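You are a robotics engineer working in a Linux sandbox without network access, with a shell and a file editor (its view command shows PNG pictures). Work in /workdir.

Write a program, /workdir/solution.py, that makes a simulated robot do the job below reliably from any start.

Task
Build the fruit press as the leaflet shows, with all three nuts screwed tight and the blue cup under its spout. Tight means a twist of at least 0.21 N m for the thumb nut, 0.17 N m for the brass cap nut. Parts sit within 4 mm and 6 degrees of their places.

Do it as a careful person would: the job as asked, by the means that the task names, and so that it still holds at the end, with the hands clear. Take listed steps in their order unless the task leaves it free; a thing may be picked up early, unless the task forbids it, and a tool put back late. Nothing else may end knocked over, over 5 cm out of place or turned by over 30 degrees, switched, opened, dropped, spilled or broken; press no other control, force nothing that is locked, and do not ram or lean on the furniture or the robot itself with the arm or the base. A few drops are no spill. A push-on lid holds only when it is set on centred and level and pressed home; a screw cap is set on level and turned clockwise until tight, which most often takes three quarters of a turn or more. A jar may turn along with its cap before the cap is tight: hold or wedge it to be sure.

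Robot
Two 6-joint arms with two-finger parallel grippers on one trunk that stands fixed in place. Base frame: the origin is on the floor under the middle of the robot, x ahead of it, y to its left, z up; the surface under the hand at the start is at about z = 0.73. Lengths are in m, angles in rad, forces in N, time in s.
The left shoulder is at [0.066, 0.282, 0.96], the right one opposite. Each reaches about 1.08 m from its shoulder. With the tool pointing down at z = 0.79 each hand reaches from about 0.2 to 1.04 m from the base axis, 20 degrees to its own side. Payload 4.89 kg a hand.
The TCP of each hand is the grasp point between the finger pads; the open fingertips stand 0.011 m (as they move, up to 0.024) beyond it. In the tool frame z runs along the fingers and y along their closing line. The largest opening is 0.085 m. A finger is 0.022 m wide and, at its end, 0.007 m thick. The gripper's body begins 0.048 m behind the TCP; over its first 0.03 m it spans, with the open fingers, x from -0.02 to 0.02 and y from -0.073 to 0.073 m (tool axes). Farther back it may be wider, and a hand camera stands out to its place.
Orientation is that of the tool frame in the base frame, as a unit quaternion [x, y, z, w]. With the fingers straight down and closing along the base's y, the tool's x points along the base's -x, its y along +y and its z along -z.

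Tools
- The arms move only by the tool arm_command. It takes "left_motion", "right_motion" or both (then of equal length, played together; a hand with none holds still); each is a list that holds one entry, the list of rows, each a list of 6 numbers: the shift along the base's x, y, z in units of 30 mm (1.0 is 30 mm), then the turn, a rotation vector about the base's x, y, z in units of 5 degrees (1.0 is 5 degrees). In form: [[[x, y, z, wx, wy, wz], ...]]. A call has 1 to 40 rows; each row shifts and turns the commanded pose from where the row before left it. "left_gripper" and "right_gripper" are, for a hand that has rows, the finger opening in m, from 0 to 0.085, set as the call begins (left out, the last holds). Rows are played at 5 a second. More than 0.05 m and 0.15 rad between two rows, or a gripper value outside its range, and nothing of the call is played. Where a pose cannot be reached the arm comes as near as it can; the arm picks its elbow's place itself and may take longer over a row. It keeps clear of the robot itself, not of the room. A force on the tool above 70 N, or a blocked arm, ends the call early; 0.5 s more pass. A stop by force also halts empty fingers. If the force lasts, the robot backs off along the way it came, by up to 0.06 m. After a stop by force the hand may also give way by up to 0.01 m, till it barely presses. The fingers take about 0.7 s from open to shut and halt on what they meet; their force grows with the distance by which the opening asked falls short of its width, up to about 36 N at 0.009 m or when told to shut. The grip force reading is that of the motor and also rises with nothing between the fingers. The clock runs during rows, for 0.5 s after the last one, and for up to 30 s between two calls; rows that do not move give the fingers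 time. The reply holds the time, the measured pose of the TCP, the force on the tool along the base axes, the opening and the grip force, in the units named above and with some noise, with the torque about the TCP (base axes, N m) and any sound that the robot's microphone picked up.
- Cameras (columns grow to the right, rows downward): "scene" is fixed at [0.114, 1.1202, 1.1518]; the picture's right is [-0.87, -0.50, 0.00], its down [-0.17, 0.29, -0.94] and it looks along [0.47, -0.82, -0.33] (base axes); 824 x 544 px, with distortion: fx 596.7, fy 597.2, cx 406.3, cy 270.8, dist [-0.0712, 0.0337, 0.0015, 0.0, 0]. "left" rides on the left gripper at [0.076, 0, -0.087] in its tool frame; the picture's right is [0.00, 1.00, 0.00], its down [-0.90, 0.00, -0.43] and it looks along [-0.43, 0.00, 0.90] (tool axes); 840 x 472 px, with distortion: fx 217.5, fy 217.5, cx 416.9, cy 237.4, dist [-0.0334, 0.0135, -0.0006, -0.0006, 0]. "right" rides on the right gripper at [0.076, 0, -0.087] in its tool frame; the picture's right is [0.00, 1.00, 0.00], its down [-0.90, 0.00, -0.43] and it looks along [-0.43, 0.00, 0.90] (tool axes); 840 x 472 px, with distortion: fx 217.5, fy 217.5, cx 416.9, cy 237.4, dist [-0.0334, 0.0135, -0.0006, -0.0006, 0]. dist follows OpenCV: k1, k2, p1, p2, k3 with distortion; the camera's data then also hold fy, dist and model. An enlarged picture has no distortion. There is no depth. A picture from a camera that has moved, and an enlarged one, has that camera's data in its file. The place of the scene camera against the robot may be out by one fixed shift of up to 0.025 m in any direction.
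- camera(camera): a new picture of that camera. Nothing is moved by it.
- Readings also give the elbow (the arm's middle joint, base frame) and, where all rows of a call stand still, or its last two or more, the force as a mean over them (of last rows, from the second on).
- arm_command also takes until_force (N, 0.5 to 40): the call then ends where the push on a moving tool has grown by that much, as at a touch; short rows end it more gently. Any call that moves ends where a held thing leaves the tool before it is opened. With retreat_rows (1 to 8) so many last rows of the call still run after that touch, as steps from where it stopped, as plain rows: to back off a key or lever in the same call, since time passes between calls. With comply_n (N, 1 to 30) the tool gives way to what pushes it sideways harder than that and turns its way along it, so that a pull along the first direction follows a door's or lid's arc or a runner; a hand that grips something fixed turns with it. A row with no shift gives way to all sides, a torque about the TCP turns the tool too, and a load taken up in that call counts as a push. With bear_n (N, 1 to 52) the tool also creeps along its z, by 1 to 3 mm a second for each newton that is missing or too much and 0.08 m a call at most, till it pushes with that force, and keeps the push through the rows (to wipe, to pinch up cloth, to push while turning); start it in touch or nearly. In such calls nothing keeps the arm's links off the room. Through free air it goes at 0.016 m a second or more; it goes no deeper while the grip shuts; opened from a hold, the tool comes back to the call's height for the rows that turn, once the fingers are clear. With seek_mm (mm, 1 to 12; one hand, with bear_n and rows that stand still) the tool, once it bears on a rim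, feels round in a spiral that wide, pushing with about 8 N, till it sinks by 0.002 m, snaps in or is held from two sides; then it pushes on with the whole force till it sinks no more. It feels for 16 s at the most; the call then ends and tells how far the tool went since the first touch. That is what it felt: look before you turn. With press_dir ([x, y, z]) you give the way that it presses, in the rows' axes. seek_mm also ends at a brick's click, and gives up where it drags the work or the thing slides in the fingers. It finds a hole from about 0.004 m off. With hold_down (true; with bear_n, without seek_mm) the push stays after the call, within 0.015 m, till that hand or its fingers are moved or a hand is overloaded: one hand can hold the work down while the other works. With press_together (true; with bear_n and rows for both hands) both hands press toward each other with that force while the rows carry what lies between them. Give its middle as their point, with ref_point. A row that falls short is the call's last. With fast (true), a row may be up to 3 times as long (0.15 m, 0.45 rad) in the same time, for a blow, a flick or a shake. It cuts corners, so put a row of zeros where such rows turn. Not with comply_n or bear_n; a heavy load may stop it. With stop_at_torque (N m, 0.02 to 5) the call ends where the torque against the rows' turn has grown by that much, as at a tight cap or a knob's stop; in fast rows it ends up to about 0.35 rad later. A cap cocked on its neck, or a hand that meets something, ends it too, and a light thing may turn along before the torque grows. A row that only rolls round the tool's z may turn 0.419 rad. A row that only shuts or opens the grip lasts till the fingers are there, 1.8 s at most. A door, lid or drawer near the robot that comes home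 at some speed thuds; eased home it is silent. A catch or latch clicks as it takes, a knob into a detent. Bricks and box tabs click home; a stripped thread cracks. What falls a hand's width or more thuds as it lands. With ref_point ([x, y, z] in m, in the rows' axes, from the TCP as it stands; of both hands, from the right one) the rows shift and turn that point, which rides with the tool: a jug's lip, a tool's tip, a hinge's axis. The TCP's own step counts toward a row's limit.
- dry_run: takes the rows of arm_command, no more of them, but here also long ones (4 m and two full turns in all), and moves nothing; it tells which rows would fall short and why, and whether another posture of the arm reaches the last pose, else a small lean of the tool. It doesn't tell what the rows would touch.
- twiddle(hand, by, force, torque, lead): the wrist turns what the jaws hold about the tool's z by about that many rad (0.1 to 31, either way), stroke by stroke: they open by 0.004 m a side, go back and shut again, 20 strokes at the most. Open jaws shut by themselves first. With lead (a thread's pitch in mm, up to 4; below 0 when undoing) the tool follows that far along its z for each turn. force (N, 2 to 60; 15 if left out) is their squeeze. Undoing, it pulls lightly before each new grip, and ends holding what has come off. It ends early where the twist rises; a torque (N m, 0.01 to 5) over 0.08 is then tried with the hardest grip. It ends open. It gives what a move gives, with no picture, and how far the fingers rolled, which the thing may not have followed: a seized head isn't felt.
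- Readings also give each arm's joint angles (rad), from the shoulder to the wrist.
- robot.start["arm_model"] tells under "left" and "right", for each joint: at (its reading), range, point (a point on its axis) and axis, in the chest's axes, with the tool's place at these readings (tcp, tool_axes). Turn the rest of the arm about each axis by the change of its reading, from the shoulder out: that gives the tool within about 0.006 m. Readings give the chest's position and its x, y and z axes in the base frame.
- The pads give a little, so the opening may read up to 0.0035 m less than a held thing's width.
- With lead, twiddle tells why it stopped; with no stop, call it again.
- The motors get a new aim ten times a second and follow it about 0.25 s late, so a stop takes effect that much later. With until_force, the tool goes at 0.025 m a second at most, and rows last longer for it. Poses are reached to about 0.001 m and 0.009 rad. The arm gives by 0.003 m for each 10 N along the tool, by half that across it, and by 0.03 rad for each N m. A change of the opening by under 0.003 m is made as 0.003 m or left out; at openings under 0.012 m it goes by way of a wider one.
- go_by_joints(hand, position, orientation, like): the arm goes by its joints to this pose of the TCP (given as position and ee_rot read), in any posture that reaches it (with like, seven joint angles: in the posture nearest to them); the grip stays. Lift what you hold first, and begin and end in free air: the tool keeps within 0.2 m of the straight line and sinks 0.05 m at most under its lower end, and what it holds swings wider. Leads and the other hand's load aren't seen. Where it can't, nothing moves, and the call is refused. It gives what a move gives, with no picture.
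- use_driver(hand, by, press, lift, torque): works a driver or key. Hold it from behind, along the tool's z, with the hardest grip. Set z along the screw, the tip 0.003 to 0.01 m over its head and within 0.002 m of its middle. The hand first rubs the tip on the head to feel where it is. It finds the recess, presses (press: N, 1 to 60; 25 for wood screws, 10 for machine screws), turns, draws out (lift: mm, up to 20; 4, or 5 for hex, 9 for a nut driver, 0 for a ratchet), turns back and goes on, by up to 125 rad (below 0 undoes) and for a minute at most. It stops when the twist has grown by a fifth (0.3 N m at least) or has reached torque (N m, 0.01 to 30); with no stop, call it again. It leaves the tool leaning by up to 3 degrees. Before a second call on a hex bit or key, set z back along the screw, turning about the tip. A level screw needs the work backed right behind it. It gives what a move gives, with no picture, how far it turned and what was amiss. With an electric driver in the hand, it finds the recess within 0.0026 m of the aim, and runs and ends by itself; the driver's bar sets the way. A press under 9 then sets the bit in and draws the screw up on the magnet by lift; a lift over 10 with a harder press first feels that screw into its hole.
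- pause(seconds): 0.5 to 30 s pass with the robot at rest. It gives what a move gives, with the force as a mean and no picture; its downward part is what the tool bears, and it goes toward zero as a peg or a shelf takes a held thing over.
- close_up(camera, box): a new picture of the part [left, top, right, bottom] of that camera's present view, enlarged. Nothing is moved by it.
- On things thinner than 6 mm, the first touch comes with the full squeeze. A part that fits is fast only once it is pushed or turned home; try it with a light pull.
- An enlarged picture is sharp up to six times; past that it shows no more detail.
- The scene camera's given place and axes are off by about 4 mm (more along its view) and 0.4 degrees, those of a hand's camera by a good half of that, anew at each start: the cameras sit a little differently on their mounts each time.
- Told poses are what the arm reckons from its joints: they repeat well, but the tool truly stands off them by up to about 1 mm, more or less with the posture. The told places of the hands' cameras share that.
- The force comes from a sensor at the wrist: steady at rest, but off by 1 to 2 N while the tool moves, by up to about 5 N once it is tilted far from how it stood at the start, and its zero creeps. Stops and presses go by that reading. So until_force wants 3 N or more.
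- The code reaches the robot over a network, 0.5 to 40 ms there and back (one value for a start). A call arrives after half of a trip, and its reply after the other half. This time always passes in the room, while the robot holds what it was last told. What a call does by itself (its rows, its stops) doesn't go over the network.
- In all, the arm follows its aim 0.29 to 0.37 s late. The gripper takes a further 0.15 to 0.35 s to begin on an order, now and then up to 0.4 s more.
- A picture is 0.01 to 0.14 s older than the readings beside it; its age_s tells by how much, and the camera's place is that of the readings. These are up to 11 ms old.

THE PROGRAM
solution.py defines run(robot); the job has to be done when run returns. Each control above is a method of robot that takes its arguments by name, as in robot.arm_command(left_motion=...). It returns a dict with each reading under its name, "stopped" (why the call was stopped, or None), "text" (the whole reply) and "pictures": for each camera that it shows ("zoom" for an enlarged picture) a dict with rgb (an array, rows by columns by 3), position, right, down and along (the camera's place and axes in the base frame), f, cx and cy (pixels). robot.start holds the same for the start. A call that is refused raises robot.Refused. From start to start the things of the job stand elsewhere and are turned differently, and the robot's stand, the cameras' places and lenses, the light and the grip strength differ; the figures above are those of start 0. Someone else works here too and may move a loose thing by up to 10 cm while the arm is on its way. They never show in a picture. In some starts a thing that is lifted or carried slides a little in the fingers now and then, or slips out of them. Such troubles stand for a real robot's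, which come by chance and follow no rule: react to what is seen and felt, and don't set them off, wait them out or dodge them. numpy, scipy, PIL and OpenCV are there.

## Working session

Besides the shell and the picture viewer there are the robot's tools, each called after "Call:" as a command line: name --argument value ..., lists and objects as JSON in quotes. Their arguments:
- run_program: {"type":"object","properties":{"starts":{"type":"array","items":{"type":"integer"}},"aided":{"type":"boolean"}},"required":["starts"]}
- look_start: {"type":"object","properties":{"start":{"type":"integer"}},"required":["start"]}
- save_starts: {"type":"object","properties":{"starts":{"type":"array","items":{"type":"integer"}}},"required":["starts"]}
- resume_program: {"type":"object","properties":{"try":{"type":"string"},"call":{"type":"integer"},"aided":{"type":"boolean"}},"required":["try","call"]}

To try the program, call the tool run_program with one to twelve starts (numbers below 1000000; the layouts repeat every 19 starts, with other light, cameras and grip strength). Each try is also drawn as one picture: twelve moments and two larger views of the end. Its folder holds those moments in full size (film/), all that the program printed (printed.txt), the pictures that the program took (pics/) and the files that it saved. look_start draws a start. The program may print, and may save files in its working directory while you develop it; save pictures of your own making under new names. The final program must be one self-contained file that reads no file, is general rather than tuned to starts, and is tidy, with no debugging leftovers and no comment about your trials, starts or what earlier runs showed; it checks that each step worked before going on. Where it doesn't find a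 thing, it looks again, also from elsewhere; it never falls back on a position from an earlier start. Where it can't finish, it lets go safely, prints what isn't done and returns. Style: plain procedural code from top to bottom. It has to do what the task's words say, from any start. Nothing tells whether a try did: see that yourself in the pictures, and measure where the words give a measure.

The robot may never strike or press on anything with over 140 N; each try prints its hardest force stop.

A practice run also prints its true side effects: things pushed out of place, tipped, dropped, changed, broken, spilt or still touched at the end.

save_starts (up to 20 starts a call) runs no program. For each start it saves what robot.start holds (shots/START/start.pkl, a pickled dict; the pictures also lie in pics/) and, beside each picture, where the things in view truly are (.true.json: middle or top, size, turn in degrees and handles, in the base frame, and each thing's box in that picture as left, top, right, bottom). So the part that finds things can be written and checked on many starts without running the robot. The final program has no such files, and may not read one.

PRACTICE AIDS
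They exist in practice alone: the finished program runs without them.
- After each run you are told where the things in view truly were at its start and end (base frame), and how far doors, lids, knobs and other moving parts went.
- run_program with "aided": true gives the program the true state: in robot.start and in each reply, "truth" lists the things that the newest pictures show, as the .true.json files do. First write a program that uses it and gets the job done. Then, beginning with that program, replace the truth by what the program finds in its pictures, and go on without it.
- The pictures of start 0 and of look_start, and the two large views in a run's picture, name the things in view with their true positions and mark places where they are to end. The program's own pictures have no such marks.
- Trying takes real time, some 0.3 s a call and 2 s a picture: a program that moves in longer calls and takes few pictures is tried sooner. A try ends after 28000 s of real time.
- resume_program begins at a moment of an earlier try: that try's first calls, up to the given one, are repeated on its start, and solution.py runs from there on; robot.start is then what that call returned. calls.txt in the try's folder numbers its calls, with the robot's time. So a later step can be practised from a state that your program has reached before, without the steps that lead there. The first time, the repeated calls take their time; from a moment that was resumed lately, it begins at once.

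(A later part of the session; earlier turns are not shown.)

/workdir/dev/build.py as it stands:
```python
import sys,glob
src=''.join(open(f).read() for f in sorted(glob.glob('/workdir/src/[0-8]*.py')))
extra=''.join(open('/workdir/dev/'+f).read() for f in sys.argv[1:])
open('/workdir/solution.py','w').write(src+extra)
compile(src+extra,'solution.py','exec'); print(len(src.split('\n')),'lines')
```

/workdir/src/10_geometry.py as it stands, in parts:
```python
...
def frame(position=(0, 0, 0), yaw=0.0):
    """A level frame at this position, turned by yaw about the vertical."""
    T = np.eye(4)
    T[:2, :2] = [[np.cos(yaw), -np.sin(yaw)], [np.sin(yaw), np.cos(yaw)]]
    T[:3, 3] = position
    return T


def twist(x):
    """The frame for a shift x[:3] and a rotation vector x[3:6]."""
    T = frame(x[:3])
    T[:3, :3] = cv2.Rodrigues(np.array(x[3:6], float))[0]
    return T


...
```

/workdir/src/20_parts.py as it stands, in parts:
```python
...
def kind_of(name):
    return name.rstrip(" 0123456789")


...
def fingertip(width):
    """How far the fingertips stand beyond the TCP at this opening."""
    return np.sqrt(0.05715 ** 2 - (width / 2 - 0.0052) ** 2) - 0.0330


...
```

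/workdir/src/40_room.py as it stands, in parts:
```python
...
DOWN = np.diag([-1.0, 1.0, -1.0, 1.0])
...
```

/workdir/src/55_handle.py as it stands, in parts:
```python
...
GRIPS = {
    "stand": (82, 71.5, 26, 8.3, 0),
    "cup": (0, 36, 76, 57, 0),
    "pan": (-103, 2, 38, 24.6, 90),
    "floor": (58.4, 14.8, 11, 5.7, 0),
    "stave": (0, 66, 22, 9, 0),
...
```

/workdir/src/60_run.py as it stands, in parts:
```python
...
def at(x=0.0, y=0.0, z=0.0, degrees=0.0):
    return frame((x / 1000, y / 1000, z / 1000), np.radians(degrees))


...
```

```bash
cd /workdir && cat src/45_motion.py src/50_find.py
```

```text
# ---------------------------------------------------------------- moving and looking

STILL = [0.0] * 6


def call(control, **arguments):
    reply = getattr(STATE["robot"], control)(**arguments)
    READINGS.update(reply)
    return reply


def tool(hand):
    T = frame(READINGS[hand + "_position"])
    T[:3, :3] = Rotation.from_quat(READINGS[hand + "_ee_rot"]).as_matrix()
    return T


def opening(hand):
    return float(np.clip(READINGS[hand + "_width"], 0, OPEN))


def pointing_down(hand, position, roll=0.0):
    return frame(position, heading(hand, np.array(position)) + roll) @ DOWN


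def rows_between(start, goal, pace):
    shift, turn = (goal - start)[:3, 3], turn_between(start, goal)
    count = int(max(norm(shift) / pace, norm(turn) / 0.145)) + 1
    return [[float(v) for v in np.r_[shift / 0.03, turn / np.radians(5)] / count]] * count


def play(hand, rows, width=None, **options):
    """Plays the rows, keeps track of the commanded pose, and returns the reason if they were stopped."""
    if width is not None:
        options[hand + "_gripper"] = float(width)
    for k in range(0, len(rows), 40):
        stopped = call("arm_command", **{hand + "_motion": [rows[k:k + 40]]}, **options)["stopped"]
        steps = np.array(rows[k:k + 40]) * np.repeat([0.03, np.radians(5)], 3)
        if stopped:
            way = steps[:, :3].sum(0)
            steps *= (tool(hand) - AIM[hand])[:3, 3] @ way / max(way @ way, 1e-9)
        for step in steps:
            AIM[hand] = frame(AIM[hand][:3, 3]) @ twist(step) @ frame(-AIM[hand][:3, 3]) @ AIM[hand]
        note("      resid", _mm(AIM[hand], tool(hand)))
        if norm((tool(hand) - AIM[hand])[:3, 3]) > 0.002 or norm(turn_between(tool(hand), AIM[hand])) > 0.02:
            AIM[hand] = tool(hand)
        elif not stopped and steps.any():
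            AIM[hand][:3, 3] += (tool(hand) - AIM[hand])[:3, 3] / 2
        if stopped:
            return stopped
    return None


def glide(hand, goal, pace=0.02, width=None, **options):
    """Goes straight to the goal, by at most pace a row."""
    return play(hand, rows_between(AIM[hand], goal, pace) + [STILL], width, **options)


def rise(hand, height, pace=0.02):
    return glide(hand, shifted(AIM[hand], dz=height), pace)


def set_fingers(hand, width):
    play(hand, [STILL] * 2, width)


def travel(hand, goal, width=None):
    """Goes over everything to the goal, where the fingers have this opening."""
    start = AIM[hand]
    poses = route(hand, start, goal, opening(hand), HELD.get(hand))
    if poses is None:
        raise Setback(f"the {hand} arm has no way there")
    rows = rows_between(start, poses[0], 0.035) + [STILL] * int(poses[0][2, 3] > start[2, 3] + 0.02)
    for a, b in zip(poses, poses[1:]):
        rows += rows_between(a, b, 0.048)
    rows += [STILL] * int(poses[-1][2, 3] > goal[2, 3] + 0.02) + rows_between(poses[-1], goal, 0.035) + [STILL] * 2
    narrower = width is not None and width < opening(hand) + 0.003
    if play(hand, rows, width if narrower else None) or norm((tool(hand) - goal)[:3, 3]) > 0.006:
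        raise Setback(f"the {hand} arm was held up on its way")
    if width is not None and not narrower:
        set_fingers(hand, width)


def park(hand):
    home = pointing_down(hand, BASE[hand] + (0.34, 0.24 * SIDE[hand], 0.18))
    if apart(tool(hand), home) > 0.02:
        travel(hand, home)


def take_turn(hand):
    """Gets the other arm out of this one's way."""
    park(HANDS[hand == "left"])


def as_view(hand, picture):
    told = frame(picture["position"])
    told[:3, :3] = Rotation.from_matrix(np.c_[picture["right"], picture["down"], picture["along"]]).as_matrix()
    fingers = [(hand_shape(round(opening(hand) * 1000)), tool(hand))]
    return dict(picture, told=told, hand=hand, blurred={}, fingers=fingers)


def look(hand, points):
    """A picture by the hand's camera, enlarged round these points."""
    size = np.array(LENS[hand]["rgb"].shape[1::-1], float)
    uv = pixels(LENS[hand], tool(hand) @ CAMERA[hand] @ MOUNT[hand], points)
    low, high = np.clip(uv.min(0) - 10, 0, size), np.clip(uv.max(0) + 10, 0, size)
    half = size * np.clip(((high - low) / size).max(), 1 / 6, 1) / 2
    middle = np.clip((low + high) / 2, half, size - half)
    box = [int(round(v)) for v in np.r_[middle - half, middle + half]]
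    return as_view(hand, call("close_up", camera=hand, box=box)["pictures"]["zoom"])


def look_at(hand, name, T):
    return look(hand, apply(T, model_of(name)["corners"]))


def around(point, radius, height=0.0):
    return point + rod(radius, 0, height, sides=12)


def look_over(hand, spot, radius, height=0.33, roll=None):
    """A picture of the table within radius of the spot, from as nearly above it as the arm gets."""
    take_turn(hand)
    heights = height_map(0.015)
    toward_base = (BASE[hand][:2] - spot) / norm(BASE[hand][:2] - spot)
    for back in np.arange(0, 0.25, 0.04):
        for lift in (0, 0.05, 0.1, 0.15):
            eye = np.r_[spot + back * toward_base, STATE["table"] + height + lift]
            T = frame(eye, 0 if roll is None else heading(hand, eye) + roll) @ frame((0.045, 0, 0)) @ DOWN
            if headroom(hand, T, OPEN, heights, HELD.get(hand)) > 0.015:
                travel(hand, T, None if hand in HELD else OPEN)
                return look(hand, around(np.r_[spot, STATE["table"]], radius, 0.06))
    raise Setback("a place is out of the arm's sight")


def feel_down(hand, depth, force=4.0):
    """Lowers the hand gently by up to depth and tells whether it touched."""
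    return bool(glide(hand, shifted(AIM[hand], dz=-depth), 0.002, until_force=force))


def begin(robot):
    for record in (STATE, READINGS, WORLD, HELD, BUILT):
        record.clear()
    STATE.update(robot=robot, table=0.73)
    READINGS.update(robot.start)
    for hand in HANDS:
        AIM[hand] = tool(hand)
        BASE[hand] = np.add(robot.start["chest position"], robot.start["arm_model"][hand]["point"][0])
        LENS[hand] = as_view(hand, robot.start["pictures"][hand])
        CAMERA[hand] = inv(tool(hand)) @ LENS[hand]["told"]
        MOUNT[hand] = np.eye(4)
        colours = LENS[hand]["rgb"].reshape(-1, 3)
        white = np.median(colours[colours[:, 2] >= np.percentile(colours[:, 2], 92)], 0)
        BALANCE[hand] = (white.mean() / white).astype(np.float32)


# ---------------------------------------------------------------- finding the parts

ROUGH = (0.006, 0.006, 0, 0, 0, 0.1)
LEVEL = (0.004, 0.004, 0, 0, 0, 0.05)
FREE = (0.004, 0.004, 0.003, 0.05, 0.05, 0.08)
FAR, NEAR = (0.008, 0.005, 0.003, 0.0015, 0.0008, 0.0005), (0.003, 0.0015, 0.0008, 0.0005)
SURE, LIKELY = 0.45, 0.2
STATIONS = [(x, y) for x in (0, 0.18, -0.14) for y in (0.3, 0, -0.3, 0.5, -0.5)]


def hand_near(spot):
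    return min(HANDS, key=lambda hand: norm(spot - BASE[hand][:2]))


def vacant(name, T):
    """Whether a part at this pose would stand clear of all the known ones."""
    corners = apply(T, model_of(name)["corners"])
    points = (corners + corners.mean(0)) / 2
    heights = height_map(0, name, "stand", "leaflet")
    return (heights[cells(points)] > points[:, 2] + 0.003).mean() < 0.3


def sighting(view, name, spot, radius):
    """How convincing the best match for the part in this view is, and its pose."""
    model, others = model_of(name), scenery(name)
    best = (0.0, None)
    foot = STATE["table"] + (0 if name == "stand" else TRAY_TOP)
    for T, value in search(view, model, spot, radius, foot, 3 if model["symmetry"] == 1 else 6):
        if value * 0.85 > best[0] and vacant(name, T):
            T, quality = fit([view], model, T, ROUGH, (0.005, 0.003, 0.0015, 0.001), others)
            shown = len(visible_edges(view, model, T, others)) / (len(visible_edges(view, model, T, ())) + 1e-6)
            if value * quality * shown > best[0] and vacant(name, T):
                best = (value * quality * shown, T)
    return best


def find(name, spots, seen=()):
    """Looks for a part in the views already taken, then from above one spot after the other."""
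    WORLD.pop(name, None)
    best = (0.0, None)
    for k, (view, spot) in enumerate(list(seen) + [(None, spot) for spot in spots]):
        if best[0] > SURE or (best[0] > LIKELY and k >= max(len(seen), 2)):
            break
        try:
            view = view or look_over(hand_near(spot), spot, 0.19, roll=0.6 * (-1) ** k)
        except Setback:
            continue
        best = max(best, sighting(view, name, spot, 0.24), key=lambda match: match[0])
    if best[0] < LIKELY:
        raise Setback(f"the {kind_of(name)} is nowhere to be seen")
    WORLD[name] = best[1]


def stations():
    return [WORLD["stand"][:2, 3] + offset for offset in STATIONS]


def calibrate(hand, name, spots):
    """Views a level thing from above the spots with the wrist rolled, and fits the camera's mount to it."""
    take_turn(hand)
    model = model_of(name)
    for _ in range(3):
        groups = []
        for spot, roll in spots:
            point = apply(WORLD[name], np.divide(spot, 1000))
            travel(hand, pointing_down(hand, point + (0, 0, 0.06), roll), 0.06)
            groups.append([look(hand, around(point - (0, 0, 0.05), 0.014, 0.05)), look_at(hand, name, WORLD[name])])
        MOUNT[hand] = np.eye(4)
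        start = frame(np.r_[WORLD[name][:2, 3], STATE["table"] + TRAY_TOP * (name != "stand")], yaw_of(WORLD[name]))
        views = sum(groups, [])
        (T,), _ = fit_all(views, [(model, start)], (0.01, 0.01, 0, 0, 0, 0.05), FAR, mount=hand)
        if min(score(group, model, T) for group in groups) > 0.4:
            WORLD[name] = T
            return views
        MOUNT[hand] = np.eye(4)
        find(name, [WORLD[name][:2, 3]])
    raise Setback(f"the {hand} camera could not be calibrated")


def find_stand():
    """Finds the stand, feels its height, calibrates the left camera on it and tells which side has the gap."""
    middle = np.array([0.55, 0.15])
    value, T = max((sighting(LENS[hand], "stand", middle, 0.4) for hand in HANDS), key=lambda match: match[0])
    if value > SURE:
        WORLD["stand"] = T
    else:
        find("stand", [middle + offset for offset in STATIONS])
    take_turn("left")
    across = wrap(yaw_of(WORLD["stand"]) + np.pi / 2, np.pi)
    travel("left", frame(apply(WORLD["stand"], (0, 0, PLATE_TOP / 1000 + 0.045)), across) @ DOWN, 0)
    if not feel_down("left", 0.05):
        raise Setback("the stand's plate was not felt")
    STATE["table"] = tool("left")[2, 3] - fingertip(0) - PLATE_TOP / 1000
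    rise("left", 0.02)
    views = calibrate("left", "stand", [((x, 0, STUD_TOP), roll) for x, roll in (
        (POST_X, -2.3), (POST_X, -0.7), (POST_X, 0.9), (-POST_X, 2.3), (-POST_X, 0))])
    WORLD["stand"] = max((WORLD["stand"] @ frame(yaw=a) for a in (0, np.pi)), key=lambda T: score(views, RING_BACK, T))


def survey():
    """Finds every part, and calibrates the right camera on the staves."""
    find_stand()
    left, middle, right = stations()[:3]
    seen = [(look_over("left", spot, 0.19), spot) for spot in (middle, left)][::-1]
    seen.append((look_over("right", right, 0.19), right))
    for name in ("cup", "floor", "hoop", "pan", "plunger"):
        find(name, stations(), seen)
    behind = max(apply(WORLD[name], model_of(name)["corners"])[:, 0].max() for name in WORLD if name != "stand")
    WORLD["leaflet"] = frame((behind + 0.04, left[1], STATE["table"]))
    for name in ("rack", "crossbar"):
        find(name, stations(), seen[::-1])
    calibrate("right", "rack", [((0, 35, 88), -2.2), ((0, 35, 88), 0), ((0, -35, 88), 2.2), ((56, -35, 88), 0.8)])
    rack = WORLD.pop("rack")
    for k, (x, y) in enumerate(RACK):
        WORLD[f"stave {k}"] = WORLD[f"holder {k}"] = rack @ frame((x / 1000, y / 1000, 0))
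    for name in ("crossbar", "handwheel", "cap nut", "thumb nut 0", "thumb nut 1"):
        find(name, stations(), seen[::-1])
```

```bash
cd /workdir && cat src/55_handle.py src/60_run.py; cat dev/x_grip.py; cat dev/draw.py dev/mont.py dev/eng.py dev/tools.py
```

```text
# ---------------------------------------------------------------- taking parts and setting them down

# kind: the grip's offset along the part's y, the fingertips' height, the opening, the width (mm), the turn (degrees)
GRIPS = {
    "stand": (82, 71.5, 26, 8.3, 0),
    "cup": (0, 36, 76, 57, 0),
    "pan": (-103, 2, 38, 24.6, 90),
    "floor": (58.4, 14.8, 11, 5.7, 0),
    "stave": (0, 66, 22, 9, 0),
    "hoop": (52.7, 8, 30, 17.3, 0),
    "plunger": (0, 68, 48, 32, 0),
    "crossbar": (0, 74, 26, 10.6, 45),
    "thumb nut": (0, 6, 42, 27.3, 0),
    "handwheel": (0, 3.5, 46, 34.7, 45),
    "cap nut": (0, 5, 38, 24, 0),
}
IN_HAND = (0.003, 0.003, 0.003, 0.06, 0.06, 0.04)


def widths_of(name):
    """The opening for reaching round the part, and its width in the grip."""
    return np.divide(GRIPS[kind_of(name)][2:4], 1000)


def grips_of(name):
    """The tool's two poses for the grip, in the part's frame."""
    y, tip, _, width, turn = GRIPS[kind_of(name)]
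    return [frame((0, y / 1000, tip / 1000 + fingertip(width / 1000)), np.radians(turn + flip)) @ DOWN
            for flip in (0, 180)]


def turns(count):
    return [frame(yaw=2 * np.pi * k / count) for k in range(count)]


def equal_turns(name):
    return turns(1 if name == "stand" else model_of(name)["symmetry"] or 24)


def hover_height(name):
    """How far above its grip the hand waits while it looks."""
    return model_of(name)["corners"][:, 2].max() - GRIPS[kind_of(name)][1] / 1000 + 0.022


def ranked(hand, name, poses, grip, lift, without):
    """(cost, index) of the part's poses at which this grip has room, the easiest first."""
    maps = [height_map(margin, name, *without) for margin in (0.002, 0.005, 0.012)]
    options = []
    for k, T in enumerate(poses):
        tight = [headroom(hand, T @ grip, widths_of(name)[0], heights) < 0 for heights in maps]
        if not tight[0] and arm_points(hand, shifted(T @ grip, dz=lift)) is not None:
            options.append((abs(posture(hand, T @ grip)[1]) + 3 * tight[1] + 1.5 * tight[2], k))
    return sorted(options)


def fixtures_at(name):
    return [other for other in WORLD if kind_of(other) == "holder" and apart(WORLD[other], WORLD[name]) < 0.006]


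def plan(hand, name, goals, entry):
    """The easiest way for this hand: the part's pose, the grip on it and the goal's index; or None."""
    sources = [WORLD[name] @ turn for turn in equal_turns(name)]
    basket = [other for other in BUILT if kind_of(other) in ("pan", "floor", "stave", "hoop", "crossbar", "handwheel")]
    ways = []
    for grip in grips_of(name):
        picks = ranked(hand, name, sources, grip, hover_height(name), ())
        places = ranked(hand, name, goals, grip, entry + 0.025, basket) if picks else []
        ways += [(a + b, sources[i], grip, j) for a, i in picks[:2] for b, j in places[:2]]
    for _, source, grip, j in sorted(ways, key=lambda way: way[0]):
        if route(hand, shifted(source @ grip, dz=0.03), shifted(goals[j] @ grip, dz=entry + 0.025),
                 widths_of(name)[1], (name, inv(grip))):
            return source, grip, j
    return None


def settled(T):
    """The pose made level, if it nearly is."""
    return frame(T[:3, 3], yaw_of(T)) if tilt_of(T) < 0.04 else T


def holding(hand):
    return hand in HELD and abs(opening(hand) - widths_of(HELD[hand][0])[1]) < 0.005 and opening(hand) > 0.0004


def pick(hand, name, source, grip):
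    """Takes the part, looking at it once more just before, and lifts it."""
    model, (gap, width) = model_of(name), widths_of(name)
    WORLD[name] = source
    take_turn(hand)
    hover = shifted(source @ grip, dz=hover_height(name))
    heights = height_map(0.015)
    sides = [shifted(hover @ frame((0, y, 0)), dz=dz) for dz in (0.05, 0.1) for y in (0.07, -0.07)]
    views = []
    for T in [T for T in sides if headroom(hand, T, gap, heights) > 0.015][:1] + [hover]:
        travel(hand, T, gap)
        views.append(look_at(hand, name, source))
    others = scenery(name)
    T, _ = fit(views, model, source, FREE, FAR, others)
    note("  free fit", name, _mm(source, T), "z", (T[2, 3] - STATE["table"]) * 1000)
    T, _ = fit(views, model, settled(T), np.multiply(FREE, (1, 1, 1, 0, 0, 1)), NEAR[1:], others)
    quality = score(views[-1:], model, T, others)
    note("  level fit", _mm(source, T), "z", (T[2, 3] - STATE["table"]) * 1000, quality); keep("pick" + name, views, [(model, T)], others)
    if quality < 0.35:
        find(name, [source[:2, 3]] + stations())
        raise Setback(f"the {kind_of(name)} was not where it had been")
    WORLD[name] = T
    goal = T @ grip
    glide(hand, shifted(goal, dz=hover_height(name) - 0.017))
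    note("  above", _mm(shifted(goal, dz=hover_height(name) - 0.017), tool(hand)))
    glide(hand, goal, 0.004, until_force=6)
    note("  at grip", _mm(goal, tool(hand)))
    if tool(hand)[2, 3] > goal[2, 3] + 0.003:
        glide(hand, hover)
        raise Setback(f"the fingers did not get round the {kind_of(name)}")
    set_fingers(hand, width - 0.005 if name == "cup" else 0)
    view = look_at(hand, name, T)
    T2, quality = fit([view], model, T, (0.003, 0.003, 0.0003, 0.03, 0.03, 0.05), NEAR, others)
    note("  gripped", _mm(T, T2), quality); keep("grip" + name, [view], [(model, T2)], others)
    HELD[hand] = (name, inv(tool(hand)) @ T2)
    del WORLD[name]
    rise(hand, 0.03, 0.008)
    if not holding(hand):
        raise Setback(f"the {kind_of(name)} did not stay in the fingers")


def measure_hold(hand, views):
    """Finds anew how the part sits in the fingers."""
    name, hold = HELD[hand]
    before = tool(hand) @ hold
    T, quality = fit(views, model_of(name), before, IN_HAND, FAR, scenery())
    note("  hold", _mm(before, T), quality, "rel", (inv(tool(hand)) @ T)[:3, 3] * 1000)
    HELD[hand] = (name, inv(tool(hand)) @ T)
    return quality


def set_on(hand, support, place, entry):
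    """Lowers the held part to its place, which is given in the support's frame; tells how far above it stopped."""
    name = HELD[hand][0]
    travel(hand, shifted(WORLD[support] @ place, dz=entry + 0.025) @ inv(HELD[hand][1]))
    views = [look_at(hand, name, tool(hand) @ HELD[hand][1]), look(hand, near_points(name, WORLD[support] @ place))]
    measure_hold(hand, views[:1])
    hold = HELD[hand][1]
    others = scenery(support) + [(model_of(name), tool(hand) @ hold)]
    T, quality = fit(views[1:], model_of(support), WORLD[support], (0.002, 0.002, 0, 0, 0, 0.01), NEAR, others)
    note("  support", support, _mm(WORLD[support], T), quality); keep("set" + name, views, [(model_of(support), T), others[-1]], others[:-1])
    WORLD[support] = T
    goal = T @ place @ inv(hold)
    glide(hand, shifted(goal, dz=entry + 0.012))
    glide(hand, shifted(goal, dz=entry + 0.004))
    note("  above", _mm(shifted(goal, dz=entry + 0.004), tool(hand)))
    glide(hand, shifted(goal, dz=-0.006), 0.003, until_force=4 if name == 'cup' else 10)
    note("  down", _mm(goal, tool(hand)))
    return tool(hand)[2, 3] - goal[2, 3]


def near_points(name, T):
    corners = model_of(name)["corners"]
    low = apply(T, corners[corners[:, 2] < 0.025])
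    return np.vstack([low + offset for offset in rod(0.02, -0.01, 0.01, sides=4)])


def let_go(hand):
    name, hold = HELD.pop(hand)
    WORLD[name] = tool(hand) @ hold
    set_fingers(hand, widths_of(name)[0])
    rise(hand, hover_height(name), 0.01)


def check(hand, name, goal):
    view = look_at(hand, name, goal)
    others = scenery(name)
    T, quality = fit([view], model_of(name), settled(WORLD[name]), (0.003, 0.003, 0.0005, 0.02, 0.02, 0.05), NEAR, others)
    note("  check", _mm(goal, T), quality); keep("check" + name, [view], [(model_of(name), T)], others)
    WORLD[name] = T if kind_of(name) == "stave" else settled(T)


def screw(hand, pitch, torque):
    for _ in range(3):
        reply = call("twiddle", hand=hand, by=31, force=25, torque=torque, lead=pitch)
        note(reply["text"])
        break


# ---------------------------------------------------------------- the leaflet's steps

def at(x=0.0, y=0.0, z=0.0, degrees=0.0):
    return frame((x / 1000, y / 1000, z / 1000), np.radians(degrees))


def leaflet_steps():
    """(kind, what it sits on, its place there, its equal turns, the height in mm over which it is guided)"""
    slots = (90, 54, 126, 18, 162, 198, 342, 234, 306, 270)
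    return [("cup", "stand", at(y=-CUP_OUT, degrees=90), 2, 0),
            ("pan", "stand", at(z=PLATE_TOP), 1, 10.5),
            ("floor", "pan", at(z=PAN_FLOOR), 10, 9),
            *[("stave", "floor", at(degrees=a - 90) @ at(y=SLOT_RADIUS, z=SLOT_FLOOR), 2, 17) for a in slots],
            ("hoop", "floor", at(z=SLOT_FLOOR + 71), 10, 17),
            ("plunger", "floor", at(z=21), 24, 74),
            ("crossbar", "stand", at(z=POST_TOP), 2, 32),
            *[("thumb nut", "crossbar", at(x=x, z=20.3), 24, 12) for x in (-POST_X, POST_X)],
            ("handwheel", "crossbar", at(z=72.5), 4, 28),
            ("cap nut", "crossbar", at(z=89), 24, 11)]


THREADS = {"thumb nut": (1.25, 0.35), "cap nut": (1.0, 0.28)}  # pitch (mm) and tightening torque (N m)


def install(kind, support, place, count, entry):
    entry /= 1000
    places = [place @ turn for turn in turns(count)]
    goals = [WORLD[support] @ place for place in places]
    names = sorted((name for name in WORLD if kind_of(name) == kind and name not in BUILT),
                   key=lambda name: norm(WORLD[name][:3, 3] - BASE["left"]))
    for hand, name in [(hand, name) for hand in HANDS for name in names]:
        way = plan(hand, name, goals, entry)
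        if way:
            break
    else:
        raise Setback(f"neither hand can bring the {kind} to its place")
    source, grip, k = way
    note("==", name, hand, "call", _N[0], "rolls", posture(hand, source @ grip)[1], posture(hand, goals[k] @ grip)[1])
    pick(hand, name, source, grip)
    left = set_on(hand, support, places[k], entry)
    if kind in THREADS:
        screw(hand, *THREADS[kind])
    let_go(hand)
    check(hand, name, WORLD[support] @ places[k])
    WORLD[name] = WORLD[name] @ inv(turns(count)[k])
    BUILT.append(name)


def run(robot):
    begin(robot)
    survey()
    for step in leaflet_steps():
        install(*step)
    for hand in HANDS:
        park(hand)

_RECORDS = ('AIM', 'BASE', 'LENS', 'BALANCE', 'CAMERA', 'MOUNT', 'WORLD', 'HELD')
def run(robot):
    d = _pk.load(open('/workdir/runs/012_start17/state00.pkl', 'rb'))
    for n in _RECORDS: globals()[n].update(d[n])
    STATE.update(d['STATE'], robot=robot); READINGS.update(robot.start); STATE['table']=0.7302
    MOUNT['left']=twist([-1.88e-3,-.53e-3,2.76e-3,4.24e-3,-1.69e-3,1.38e-3])
    park('right'); h='left'
    WORLD['pan']=frame((0.6266,0.6585,0.735),np.radians(-85.5))
    for name,g,extra in (('pan',(-103,2,38,24.6,90),0),('pan',(75.4,5.5,16,5.7,0),36),('floor',(58.4,14.8,11,5.5,0),0),('hoop',(52.7,8,30,17.3,0),0)):
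      try:
        GRIPS[name]=g
        grips=[frame(yaw=np.radians(extra))@G for G in grips_of(name)]
        sources=[WORLD[name]@t for t in equal_turns(name)]
        c,k,j=min((c,k,j) for j,G in enumerate(grips) for c,k in ranked(h,name,sources,G,0.05,()))
        note('==',name,g,c)
        pick(h,name,sources[k],grips[j]); A=AIM[h].copy()
        for i in range(3):
            v=look_at(h,name,tool(h)@HELD[h][1]); measure_hold(h,[v]); keep('hold'+name,[v],[(model_of(name),tool(h)@HELD[h][1])])
            if i<2:
                rise(h,0.09,0.035); glide(h,shifted(A,-0.08,0,0.09)@frame(yaw=0.6),0.048); glide(h,shifted(A,0,0,0.09),0.048); glide(h,A,0.035)
        glide(h,shifted(sources[k],dz=0.008)@inv(HELD[h][1])); feel_down(h,0.014); let_go(h); WORLD[name]=settled(WORLD[name])
      except Exception: note(_tb.format_exc()); HELD.clear()
def overlay(v,things,others=(),sc=1,gain=0.7,crop=True):
    im=np.clip(255*(v['rgb'][:,:,::-1]/255.)**gain,0,255).astype(np.uint8)
    im=cv2.resize(im,None,fx=sc,fy=sc,interpolation=cv2.INTER_CUBIC); al=[np.zeros((0,2))]
    for k,(m,T) in enumerate(things):
        idx=visible_edges(v,m,T,list(others)+things[:k]+things[k+1:])
        uv=(pixels(v,camera_of(v),apply(T,m['points'][idx]))+0.5)*sc-0.5; al.append(uv)
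        for u in uv: cv2.circle(im,(int(u[0]*8),int(u[1]*8)),7,(0,255,0),-1,cv2.LINE_AA,3)
    al=np.vstack(al)
    if crop and len(al):
        a=np.maximum(al.min(0)-20,0).astype(int); b=(al.max(0)+20).astype(int); im=im[a[1]:b[1],a[0]:b[0]]
    return im
def sidecut(v,T,half,z0,z1,res=1e-4,gain=0.7):
    c=camera_of(v); d=T[:3,3]-c[:3,3]; e=np.array([-d[1],d[0],0]); e/=norm(e)
    U,V=np.meshgrid(np.arange(-half,half+1e-9,res),np.arange(z1,z0-1e-9,-res))
    P=T[:3,3]+U[...,None]*e+V[...,None]*np.array([0,0,1.])
    m=pixels(v,c,P).astype(np.float32)
    im=cv2.remap(v['rgb'][:,:,::-1],m,None,cv2.INTER_CUBIC)
    return np.clip(255*(im/255.)**gain,0,255).astype(np.uint8)
import sys,cv2,numpy as np,glob
def mont(ims,cols,out='/workdir/m.png',scale=1):
    h=max(i.shape[0] for i in ims); w=max(i.shape[1] for i in ims)
    ims=[cv2.copyMakeBorder(i,0,h-i.shape[0],0,w-i.shape[1],0) for i in ims]
    while len(ims)%cols: ims.append(ims[0]*0)
    m=np.vstack([np.hstack(ims[j:j+cols]) for j in range(0,len(ims),cols)])
    if scale!=1: m=cv2.resize(m,None,fx=scale,fy=scale,interpolation=cv2.INTER_AREA)
    cv2.imwrite(out,m)
if __name__=='__main__':
    cols=int(sys.argv[1]); scale=float(sys.argv[2])
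    mont([cv2.imread(f) for f in sys.argv[3:]],cols,scale=scale)
import sys; sys.path.insert(0,'/workdir/dev')
from tools import *
for f in sorted(glob.glob('/workdir/src/[0-8]*.py')): exec(compile(open(f).read(),f,'exec'))
STATE["table"]=0.73
BALANCE.update(left=np.ones(3,"f"),right=np.ones(3,"f"))
MOUNT.update({'left':np.eye(4),'right':np.eye(4)})
def note(*a): print(*a)
def mkview(p,hand=None):
    v=dict(p); T=np.eye(4); T[:3,:3]=Rotation.from_matrix(np.c_[p['right'],p['down'],p['along']]).as_matrix(); T[:3,3]=p['position']
    v['told']=T; v['blurred']={}; v['fingers']=[]
    if hand: v['hand']=hand
    return v
exec(open('/workdir/dev/draw.py').read())
import numpy as np, cv2, json, pickle, glob, sys
sys.path.insert(0,'/workdir/dev')
from mont import mont
def load(png):
    p=json.load(open(png[:-4]+'.json')); p['rgb']=cv2.imread(png)[:,:,::-1].copy()
    for k in ('position','right','down','along'): p[k]=np.array(p[k],float)
    return p
def proj(pic,P):
    d=np.asarray(P,float)-pic['position']
    z=d@pic['along']; z=np.where(z>1e-3,z,1e-3); x=d@pic['right']/z; y=d@pic['down']/z
    k=pic.get('dist',[0]*5); r2=np.minimum(x*x+y*y,6); s=1+k[0]*r2+k[1]*r2*r2
    xd=x*s+2*k[2]*x*y+k[3]*(r2+2*x*x); yd=y*s+k[2]*(r2+2*y*y)+2*k[3]*x*y
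    return np.stack([pic['cx']+pic['f']*xd,pic['cy']+pic.get('fy',pic['f'])*yd],-1)
def ortho(pic,c,z,half,res,yaw=0):
    # picture right = local +x, up = local +y
    hx,hy=(half,half) if np.isscalar(half) else half
    u=np.arange(-hx,hx+1e-9,res); v=np.arange(hy,-hy-1e-9,-res)
    U,V=np.meshgrid(u,v); a=np.radians(yaw)
    P=np.stack([c[0]+U*np.cos(a)-V*np.sin(a),c[1]+U*np.sin(a)+V*np.cos(a),U*0+z],-1)
    m=proj(pic,P).astype(np.float32)
    return cv2.remap(pic['rgb'][:,:,::-1],m[...,0],m[...,1],cv2.INTER_CUBIC)
def grid(im,res,step=0.01,col=(0,255,0)):
    h,w=im.shape[:2]; o=im.copy()
    for i in range(-40,41):
        x=int(round((w-1)/2+i*step/res)); y=int(round((h-1)/2-i*step/res))
        if 0<=x<w: cv2.line(o,(x,0),(x,h),col,1); cv2.putText(im,str(int(round(i*step*1000))),(x+1,10),0,0.35,(0,255,255),1)
        if 0<=y<h: cv2.line(o,(0,y),(w,y),col,1); cv2.putText(im,str(int(round(i*step*1000))),(1,y-1),0,0.35,(0,255,255),1)
    return cv2.addWeighted(im,0.75,o,0.25,0)
def truth(i):
    d={}
    for c in ['scene','left','right']:
        for th in json.load(open(f'/workdir/shots/{i}/pics/000_{c}.true.json'))['things']: d[(th['name'],tuple(th['centre']))]=th
    o={}
    for k,v in d.items(): o.setdefault(k[0],[]).append(v)
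    return o
```

View /workdir/start0/pics/000_scene.png

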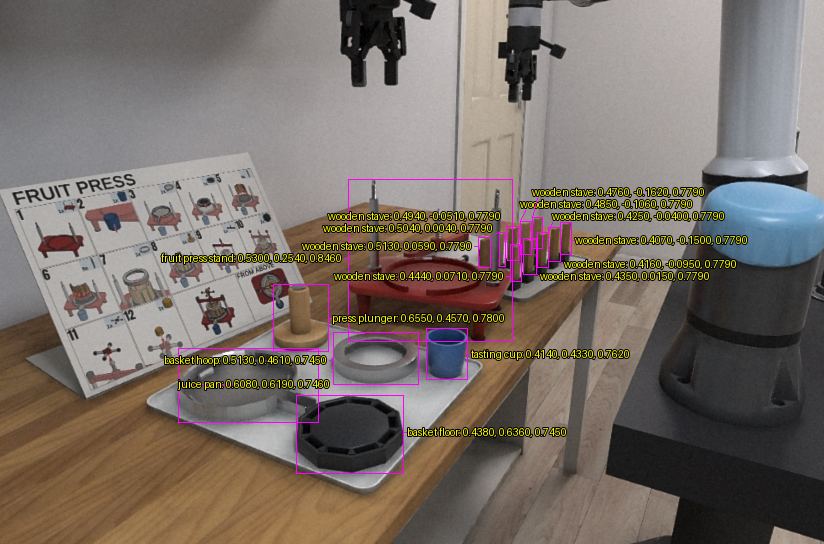

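```bash
cd /workdir && ls runs runs/014_start17 runs/014_start17/ov pics; cat runs/014_start17/log.txt | cut -c1-220 | sed -n '/== floor/,/== hoop/p'
```

```text
pics:

runs:
002_start0
003_start4
004_start4
005_start4
006_start17
007_start17
008_start17
009_start0
009_start1
009_start13
010_start17
011_start17
012_start17
013_start17
014_start17

runs/014_start17:
calls.txt
film
film.png
log.txt
ov
pics
printed.txt
solution.py

runs/014_start17/ov:
0005_pickpan_0.jpg
0005_pickpan_1.jpg
0009_grippan_0.jpg
0011_holdpan_0.jpg
0016_holdpan_0.jpg
0021_holdpan_0.jpg
0029_pickpan_0.jpg
0029_pickpan_1.jpg
0033_grippan_0.jpg
0035_holdpan_0.jpg
0040_holdpan_0.jpg
0045_holdpan_0.jpg
0053_pickfloor_0.jpg
0053_pickfloor_1.jpg
0057_gripfloor_0.jpg
0059_holdfloor_0.jpg
0064_holdfloor_0.jpg
0069_holdfloor_0.jpg
0078_pickhoop_0.jpg
0078_pickhoop_1.jpg
0082_griphoop_0.jpg
0084_holdhoop_0.jpg
0089_holdhoop_0.jpg
0094_holdhoop_0.jpg
== floor (58.4, 14.8, 11, 5.5, 0) 0.01
    #50 166s arm l n=20 {'left_gripper': 0.011} [0.3256, 0.7307, 0.854] F [-0.2, -0.3, -0.2] w 0.0108 0.1  resid [-0.0 -0.6 0.7 | 0.3 0.0 -0.2]
    #52 168s arm l n=7 {'left_gripper': 0.011} [0.3849, 0.6946, 0.8038] F [0.3, -0.6, -0.1] w 0.0108 0.1  resid [-0.2 0.3 0.5 | 0.3 0.0 -0.2]
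  free fit floor [-0.3 -0.1 -0.7 | 0.0 0.1 0.4] z 4.81
  level fit [-0.2 -0.1 -0.8 | 0.0 0.0 0.4] z 4.73 0.49
    #54 170s arm l n=2  [0.3847, 0.6939, 0.7859] F [-0.3, -0.2, 0.2] w 0.0108 0.0  resid [0.1 -0.0 0.4 | 0.3 0.0 -0.1]
  above [0.1 -0.0 0.4 | 0.3 0.0 -0.1]
    #55 171s arm l n=4 {'until_force': 6} [0.3849, 0.6939, 0.7743] F [-0.3, -0.2, 2.7] w 0.0108 0.0  resid [0.3 -0.0 0.5 | 0.3 0.0 -0.1]
  at grip [0.3 -0.0 0.5 | 0.3 0.0 -0.1]
    #56 172s arm l n=2 {'left_gripper': 0.0} [0.3849, 0.6938, 0.774] F [0.5, -0.4, 1.6] w 0.0048 27.1  resid [0.1 -0.1 -0.1 | 0.2 -0.1 -0.1]
  gripped [-0.6 0.6 -0.2 | -0.0 -0.0 -0.2] 0.47
    #58 174s arm l n=5  [0.3845, 0.6939, 0.8038] F [-0.2, -0.3, -2.6] w 0.0051 27.2  resid [-0.3 -0.0 -0.3 | 0.0 0.0 -0.0]
  hold [-1.1 1.3 -4.9 | 4.4 2.9 -0.4] 0.32 rel [ -0.5  -55.63  44.12]
    #60 176s arm l n=4  [0.3844, 0.6939, 0.8936] F [0.0, 0.0, -2.9] w 0.0051 26.9  resid [-0.2 -0.0 -0.3 | 0.0 0.0 -0.0]
    #61 178s arm l n=6  [0.3047, 0.6939, 0.8934] F [-0.2, -0.6, -2.6] w 0.0051 27.5  resid [0.1 -0.0 -0.5 | 0.0 -0.2 -0.1]
    #62 180s arm l n=6  [0.3849, 0.6943, 0.8942] F [-0.2, 0.4, -1.3] w 0.0051 27.1  resid [0.3 0.4 0.3 | 0.1 -0.1 -0.1]
    #63 181s arm l n=4  [0.3848, 0.6938, 0.804] F [-0.5, -0.8, -1.9] w 0.0051 27.4  resid [0.2 -0.1 0.1 | 0.1 -0.1 -0.2]
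  hold [-0.5 3.3 2.6 | 11.2 -0.3 0.1] 0.23 rel [ -3.06 -53.52  41.57]
    #65 183s arm l n=4  [0.3846, 0.6939, 0.8945] F [-0.6, -0.3, -2.3] w 0.0051 26.8  resid [-0.1 0.0 0.5 | 0.1 -0.1 -0.2]
    #66 185s arm l n=6  [0.305, 0.6931, 0.8934] F [-0.1, -0.6, -2.5] w 0.0051 26.7  resid [0.4 -0.8 -0.5 | 0.2 -0.2 -0.2]
    #67 187s arm l n=6  [0.3845, 0.694, 0.8942] F [-1.0, -0.5, -1.6] w 0.0051 27.2  resid [-0.1 0.1 0.3 | -0.0 0.3 -0.2]
    #68 188s arm l n=4  [0.3843, 0.6936, 0.8044] F [-1.2, 0.0, -0.9] w 0.0051 28.0  resid [-0.3 -0.3 0.5 | 0.1 0.1 -0.2]
  hold [-4.5 1.2 7.5 | 7.2 4.6 2.2] 0.21 rel [ -1.73 -49.    34.1 ]
    #70 190s arm l n=4  [0.3884, 0.6995, 0.7717] F [-8.9, -9.3, 34.9] w 0.0063 28.7  resid [-1.3 0.2 11.8 | -0.2 -0.2 -0.2]
    #71 191s arm l n=9 {'until_force': 4.0} [0.3883, 0.7, 0.7717] F [-3.7, -3.1, 3.6] w 0.0063 27.9 stopped in row 3 (left hand): the force on the tool changed by as much as was asked; the commanded pose now lies on the 
    #72 193s arm l n=2 {'left_gripper': 0.011} [0.388, 0.7, 0.7718] F [-1.0, -1.3, -1.0] w 0.0108 0.1  resid [-0.4 0.5 0.1 | -0.0 0.3 0.0]
    #73 195s arm l n=4  [0.3898, 0.6996, 0.7998] F [-0.8, -1.3, -1.7] w 0.0108 0.0  resid [1.4 0.1 -0.6 | 0.0 0.2 -0.0]
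== hoop (52.7, 8, 30, 17.3, 0) 0.05
```

```bash
cd /workdir && ls runs/014_start17/pics | head -50; python dev/mont.py 2 1 runs/014_start17/ov/0053_pickfloor_0.jpg runs/014_start17/ov/0057_gripfloor_0.jpg runs/014_start17/ov/0059_holdfloor_0.jpg runs/014_start17/ov/0069_holdfloor_0.jpg
```

```text
053_zoom.json
053_zoom.png
057_zoom.json
057_zoom.png
060_zoom.json
060_zoom.png
065_zoom.json
065_zoom.png
067_zoom.json
067_zoom.png
073_zoom.json
073_zoom.png
079_zoom.json
079_zoom.png
087_zoom.json
087_zoom.png
089_zoom.json
089_zoom.png
094_zoom.json
094_zoom.png
096_zoom.json
096_zoom.png
102_zoom.json
102_zoom.png
108_zoom.json
108_zoom.png
115_zoom.json
115_zoom.png
117_zoom.json
117_zoom.png
121_zoom.json
121_zoom.png
123_zoom.json
123_zoom.png
129_zoom.json
129_zoom.png
135_zoom.json
135_zoom.png
143_zoom.json
143_zoom.png
145_zoom.json
145_zoom.png
149_zoom.json
149_zoom.png
152_zoom.json
152_zoom.png
157_zoom.json
157_zoom.png
163_zoom.json
163_zoom.png
```

View /workdir/m.png

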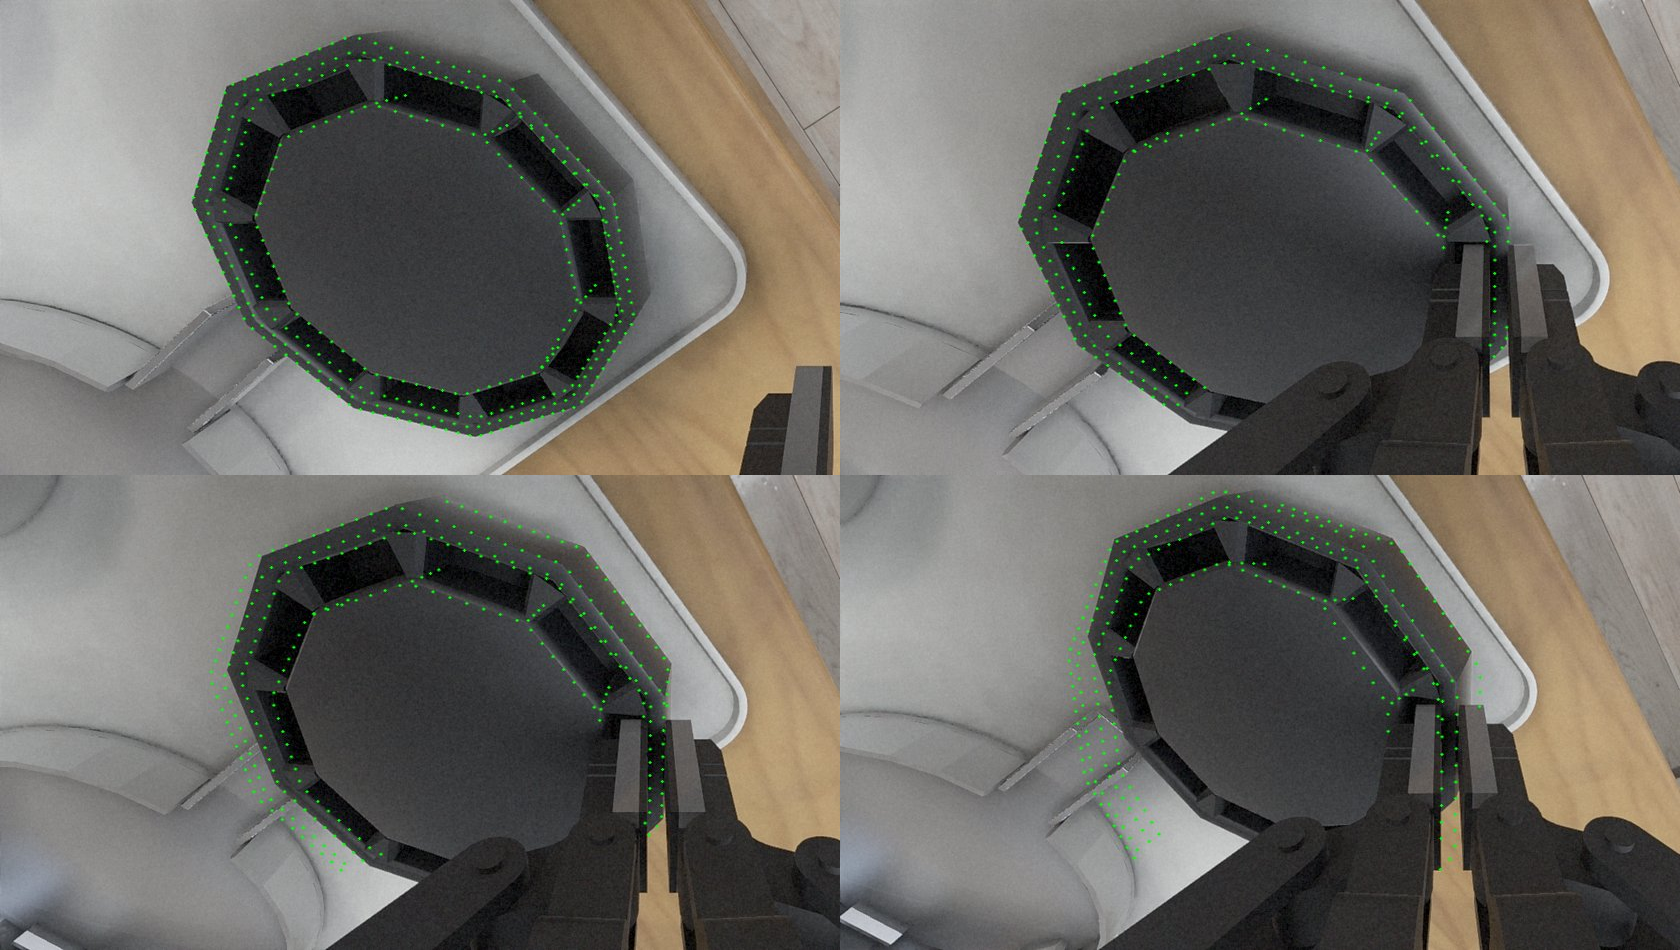

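```bash
cd /workdir && python - <<'E'
import re
p='src/55_handle.py'; s=open(p).read()
s=s.replace('''"pan": (-103, 2, 38, 24.6, 90),''','''"pan": (75.4, 5.5, 16, 5.7, 0),''')
s=s.replace('''    """The tool's two poses for the grip, in the part's frame."""
    y, tip, _, width, turn = GRIPS[kind_of(name)]
    return [frame((0, y / 1000, tip / 1000 + fingertip(width / 1000)), np.radians(turn + flip)) @ DOWN
            for flip in (0, 180)]''','''    """The tool's poses for the grip, in the part's frame; the pan is taken between two of its lugs."""
    y, tip, _, width, turn = GRIPS[kind_of(name)]
    return [at(degrees=bearing) @ at(0, y, tip + 1000 * fingertip(width / 1000), turn + flip) @ DOWN
            for bearing in ((-36, 36) if name == "pan" else (0,)) for flip in (0, 180)]''')
open(p,'w').write(s)
p='src/60_run.py'; s=open(p).read()
a='''def at(x=0.0, y=0.0, z=0.0, degrees=0.0):
    return frame((x / 1000, y / 1000, z / 1000), np.radians(degrees))


'''
s=s.replace(a,''); open(p,'w').write(s)
p='src/10_geometry.py'; s=open(p).read()
s=s.replace('def twist(x):','''def at(x=0.0, y=0.0, z=0.0, degrees=0.0):
    """The same from millimetres and degrees."""
    return frame((x / 1000, y / 1000, z / 1000), np.radians(degrees))


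def twist(x):'''); open(p,'w').write(s)
E
echo '{"first":0,"last":1,"from":""}' > dev/cfg.json; python dev/build.py hooks.py x_steps.py
```

```text
1120 lines
```

Call:
run_program --starts '[17]'

```text
start 17: the program ran to its end; ended at 131 s after 59 calls; force stops 0; side effects: none; picture: runs/015_start17/film.png
truly, at the start (base frame, m): fruit press stand middle [0.53, 0.25, 0.846], turned -92.0 degrees; tasting cup middle [0.406, 0.487, 0.762], turned -6.0 degrees; juice pan middle [0.606, 0.657, 0.746], turned -86.0 degrees; basket floor middle [0.435, 0.663, 0.745], turned -86.0 degrees; wooden stave middle [0.42, 0.047, 0.779], turned -90.0 degrees; wooden stave middle [0.42, -0.009, 0.779], turned -90.0 degrees; wooden stave middle [0.42, -0.065, 0.779], turned -90.0 degrees; wooden stave middle [0.42, -0.121, 0.779], turned -90.0 degrees; wooden stave middle [0.42, -0.177, 0.779], turned -90.0 degrees; wooden stave middle [0.49, 0.047, 0.779], turned -90.0 degrees; wooden stave middle [0.49, -0.009, 0.779], turned -90.0 degrees; wooden stave middle [0.49, -0.065, 0.779], turned -90.0 degrees; wooden stave middle [0.49, -0.121, 0.779], turned -90.0 degrees; wooden stave middle [0.49, -0.177, 0.779], turned -90.0 degrees; basket hoop middle [0.521, 0.494, 0.745], turned -86.0 degrees; press plunger middle [0.664, 0.498, 0.78], turned -86.0 degrees
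truly, at the end (base frame, m): fruit press stand middle [0.53, 0.25, 0.846], turned -92.0 degrees; tasting cup middle [0.405, 0.253, 0.757], turned -38.0 degrees; juice pan middle [0.606, 0.657, 0.746], turned -86.0 degrees; basket floor middle [0.435, 0.663, 0.745], turned -86.0 degrees; wooden stave middle [0.42, 0.047, 0.779], turned -90.0 degrees; wooden stave middle [0.42, -0.009, 0.779], turned -90.0 degrees; wooden stave middle [0.42, -0.065, 0.779], turned -90.0 degrees; wooden stave middle [0.42, -0.121, 0.779], turned -90.0 degrees; wooden stave middle [0.42, -0.177, 0.779], turned -90.0 degrees; wooden stave middle [0.49, 0.047, 0.779], turned -90.0 degrees; wooden stave middle [0.49, -0.009, 0.779], turned -90.0 degrees; wooden stave middle [0.49, -0.065, 0.779], turned -90.0 degrees; wooden stave middle [0.49, -0.121, 0.779], turned -90.0 degrees; wooden stave middle [0.49, -0.177, 0.779], turned -90.0 degrees; basket hoop middle [0.521, 0.494, 0.745], turned -86.0 degrees; press plunger middle [0.664, 0.498, 0.78], turned -86.0 degrees
```

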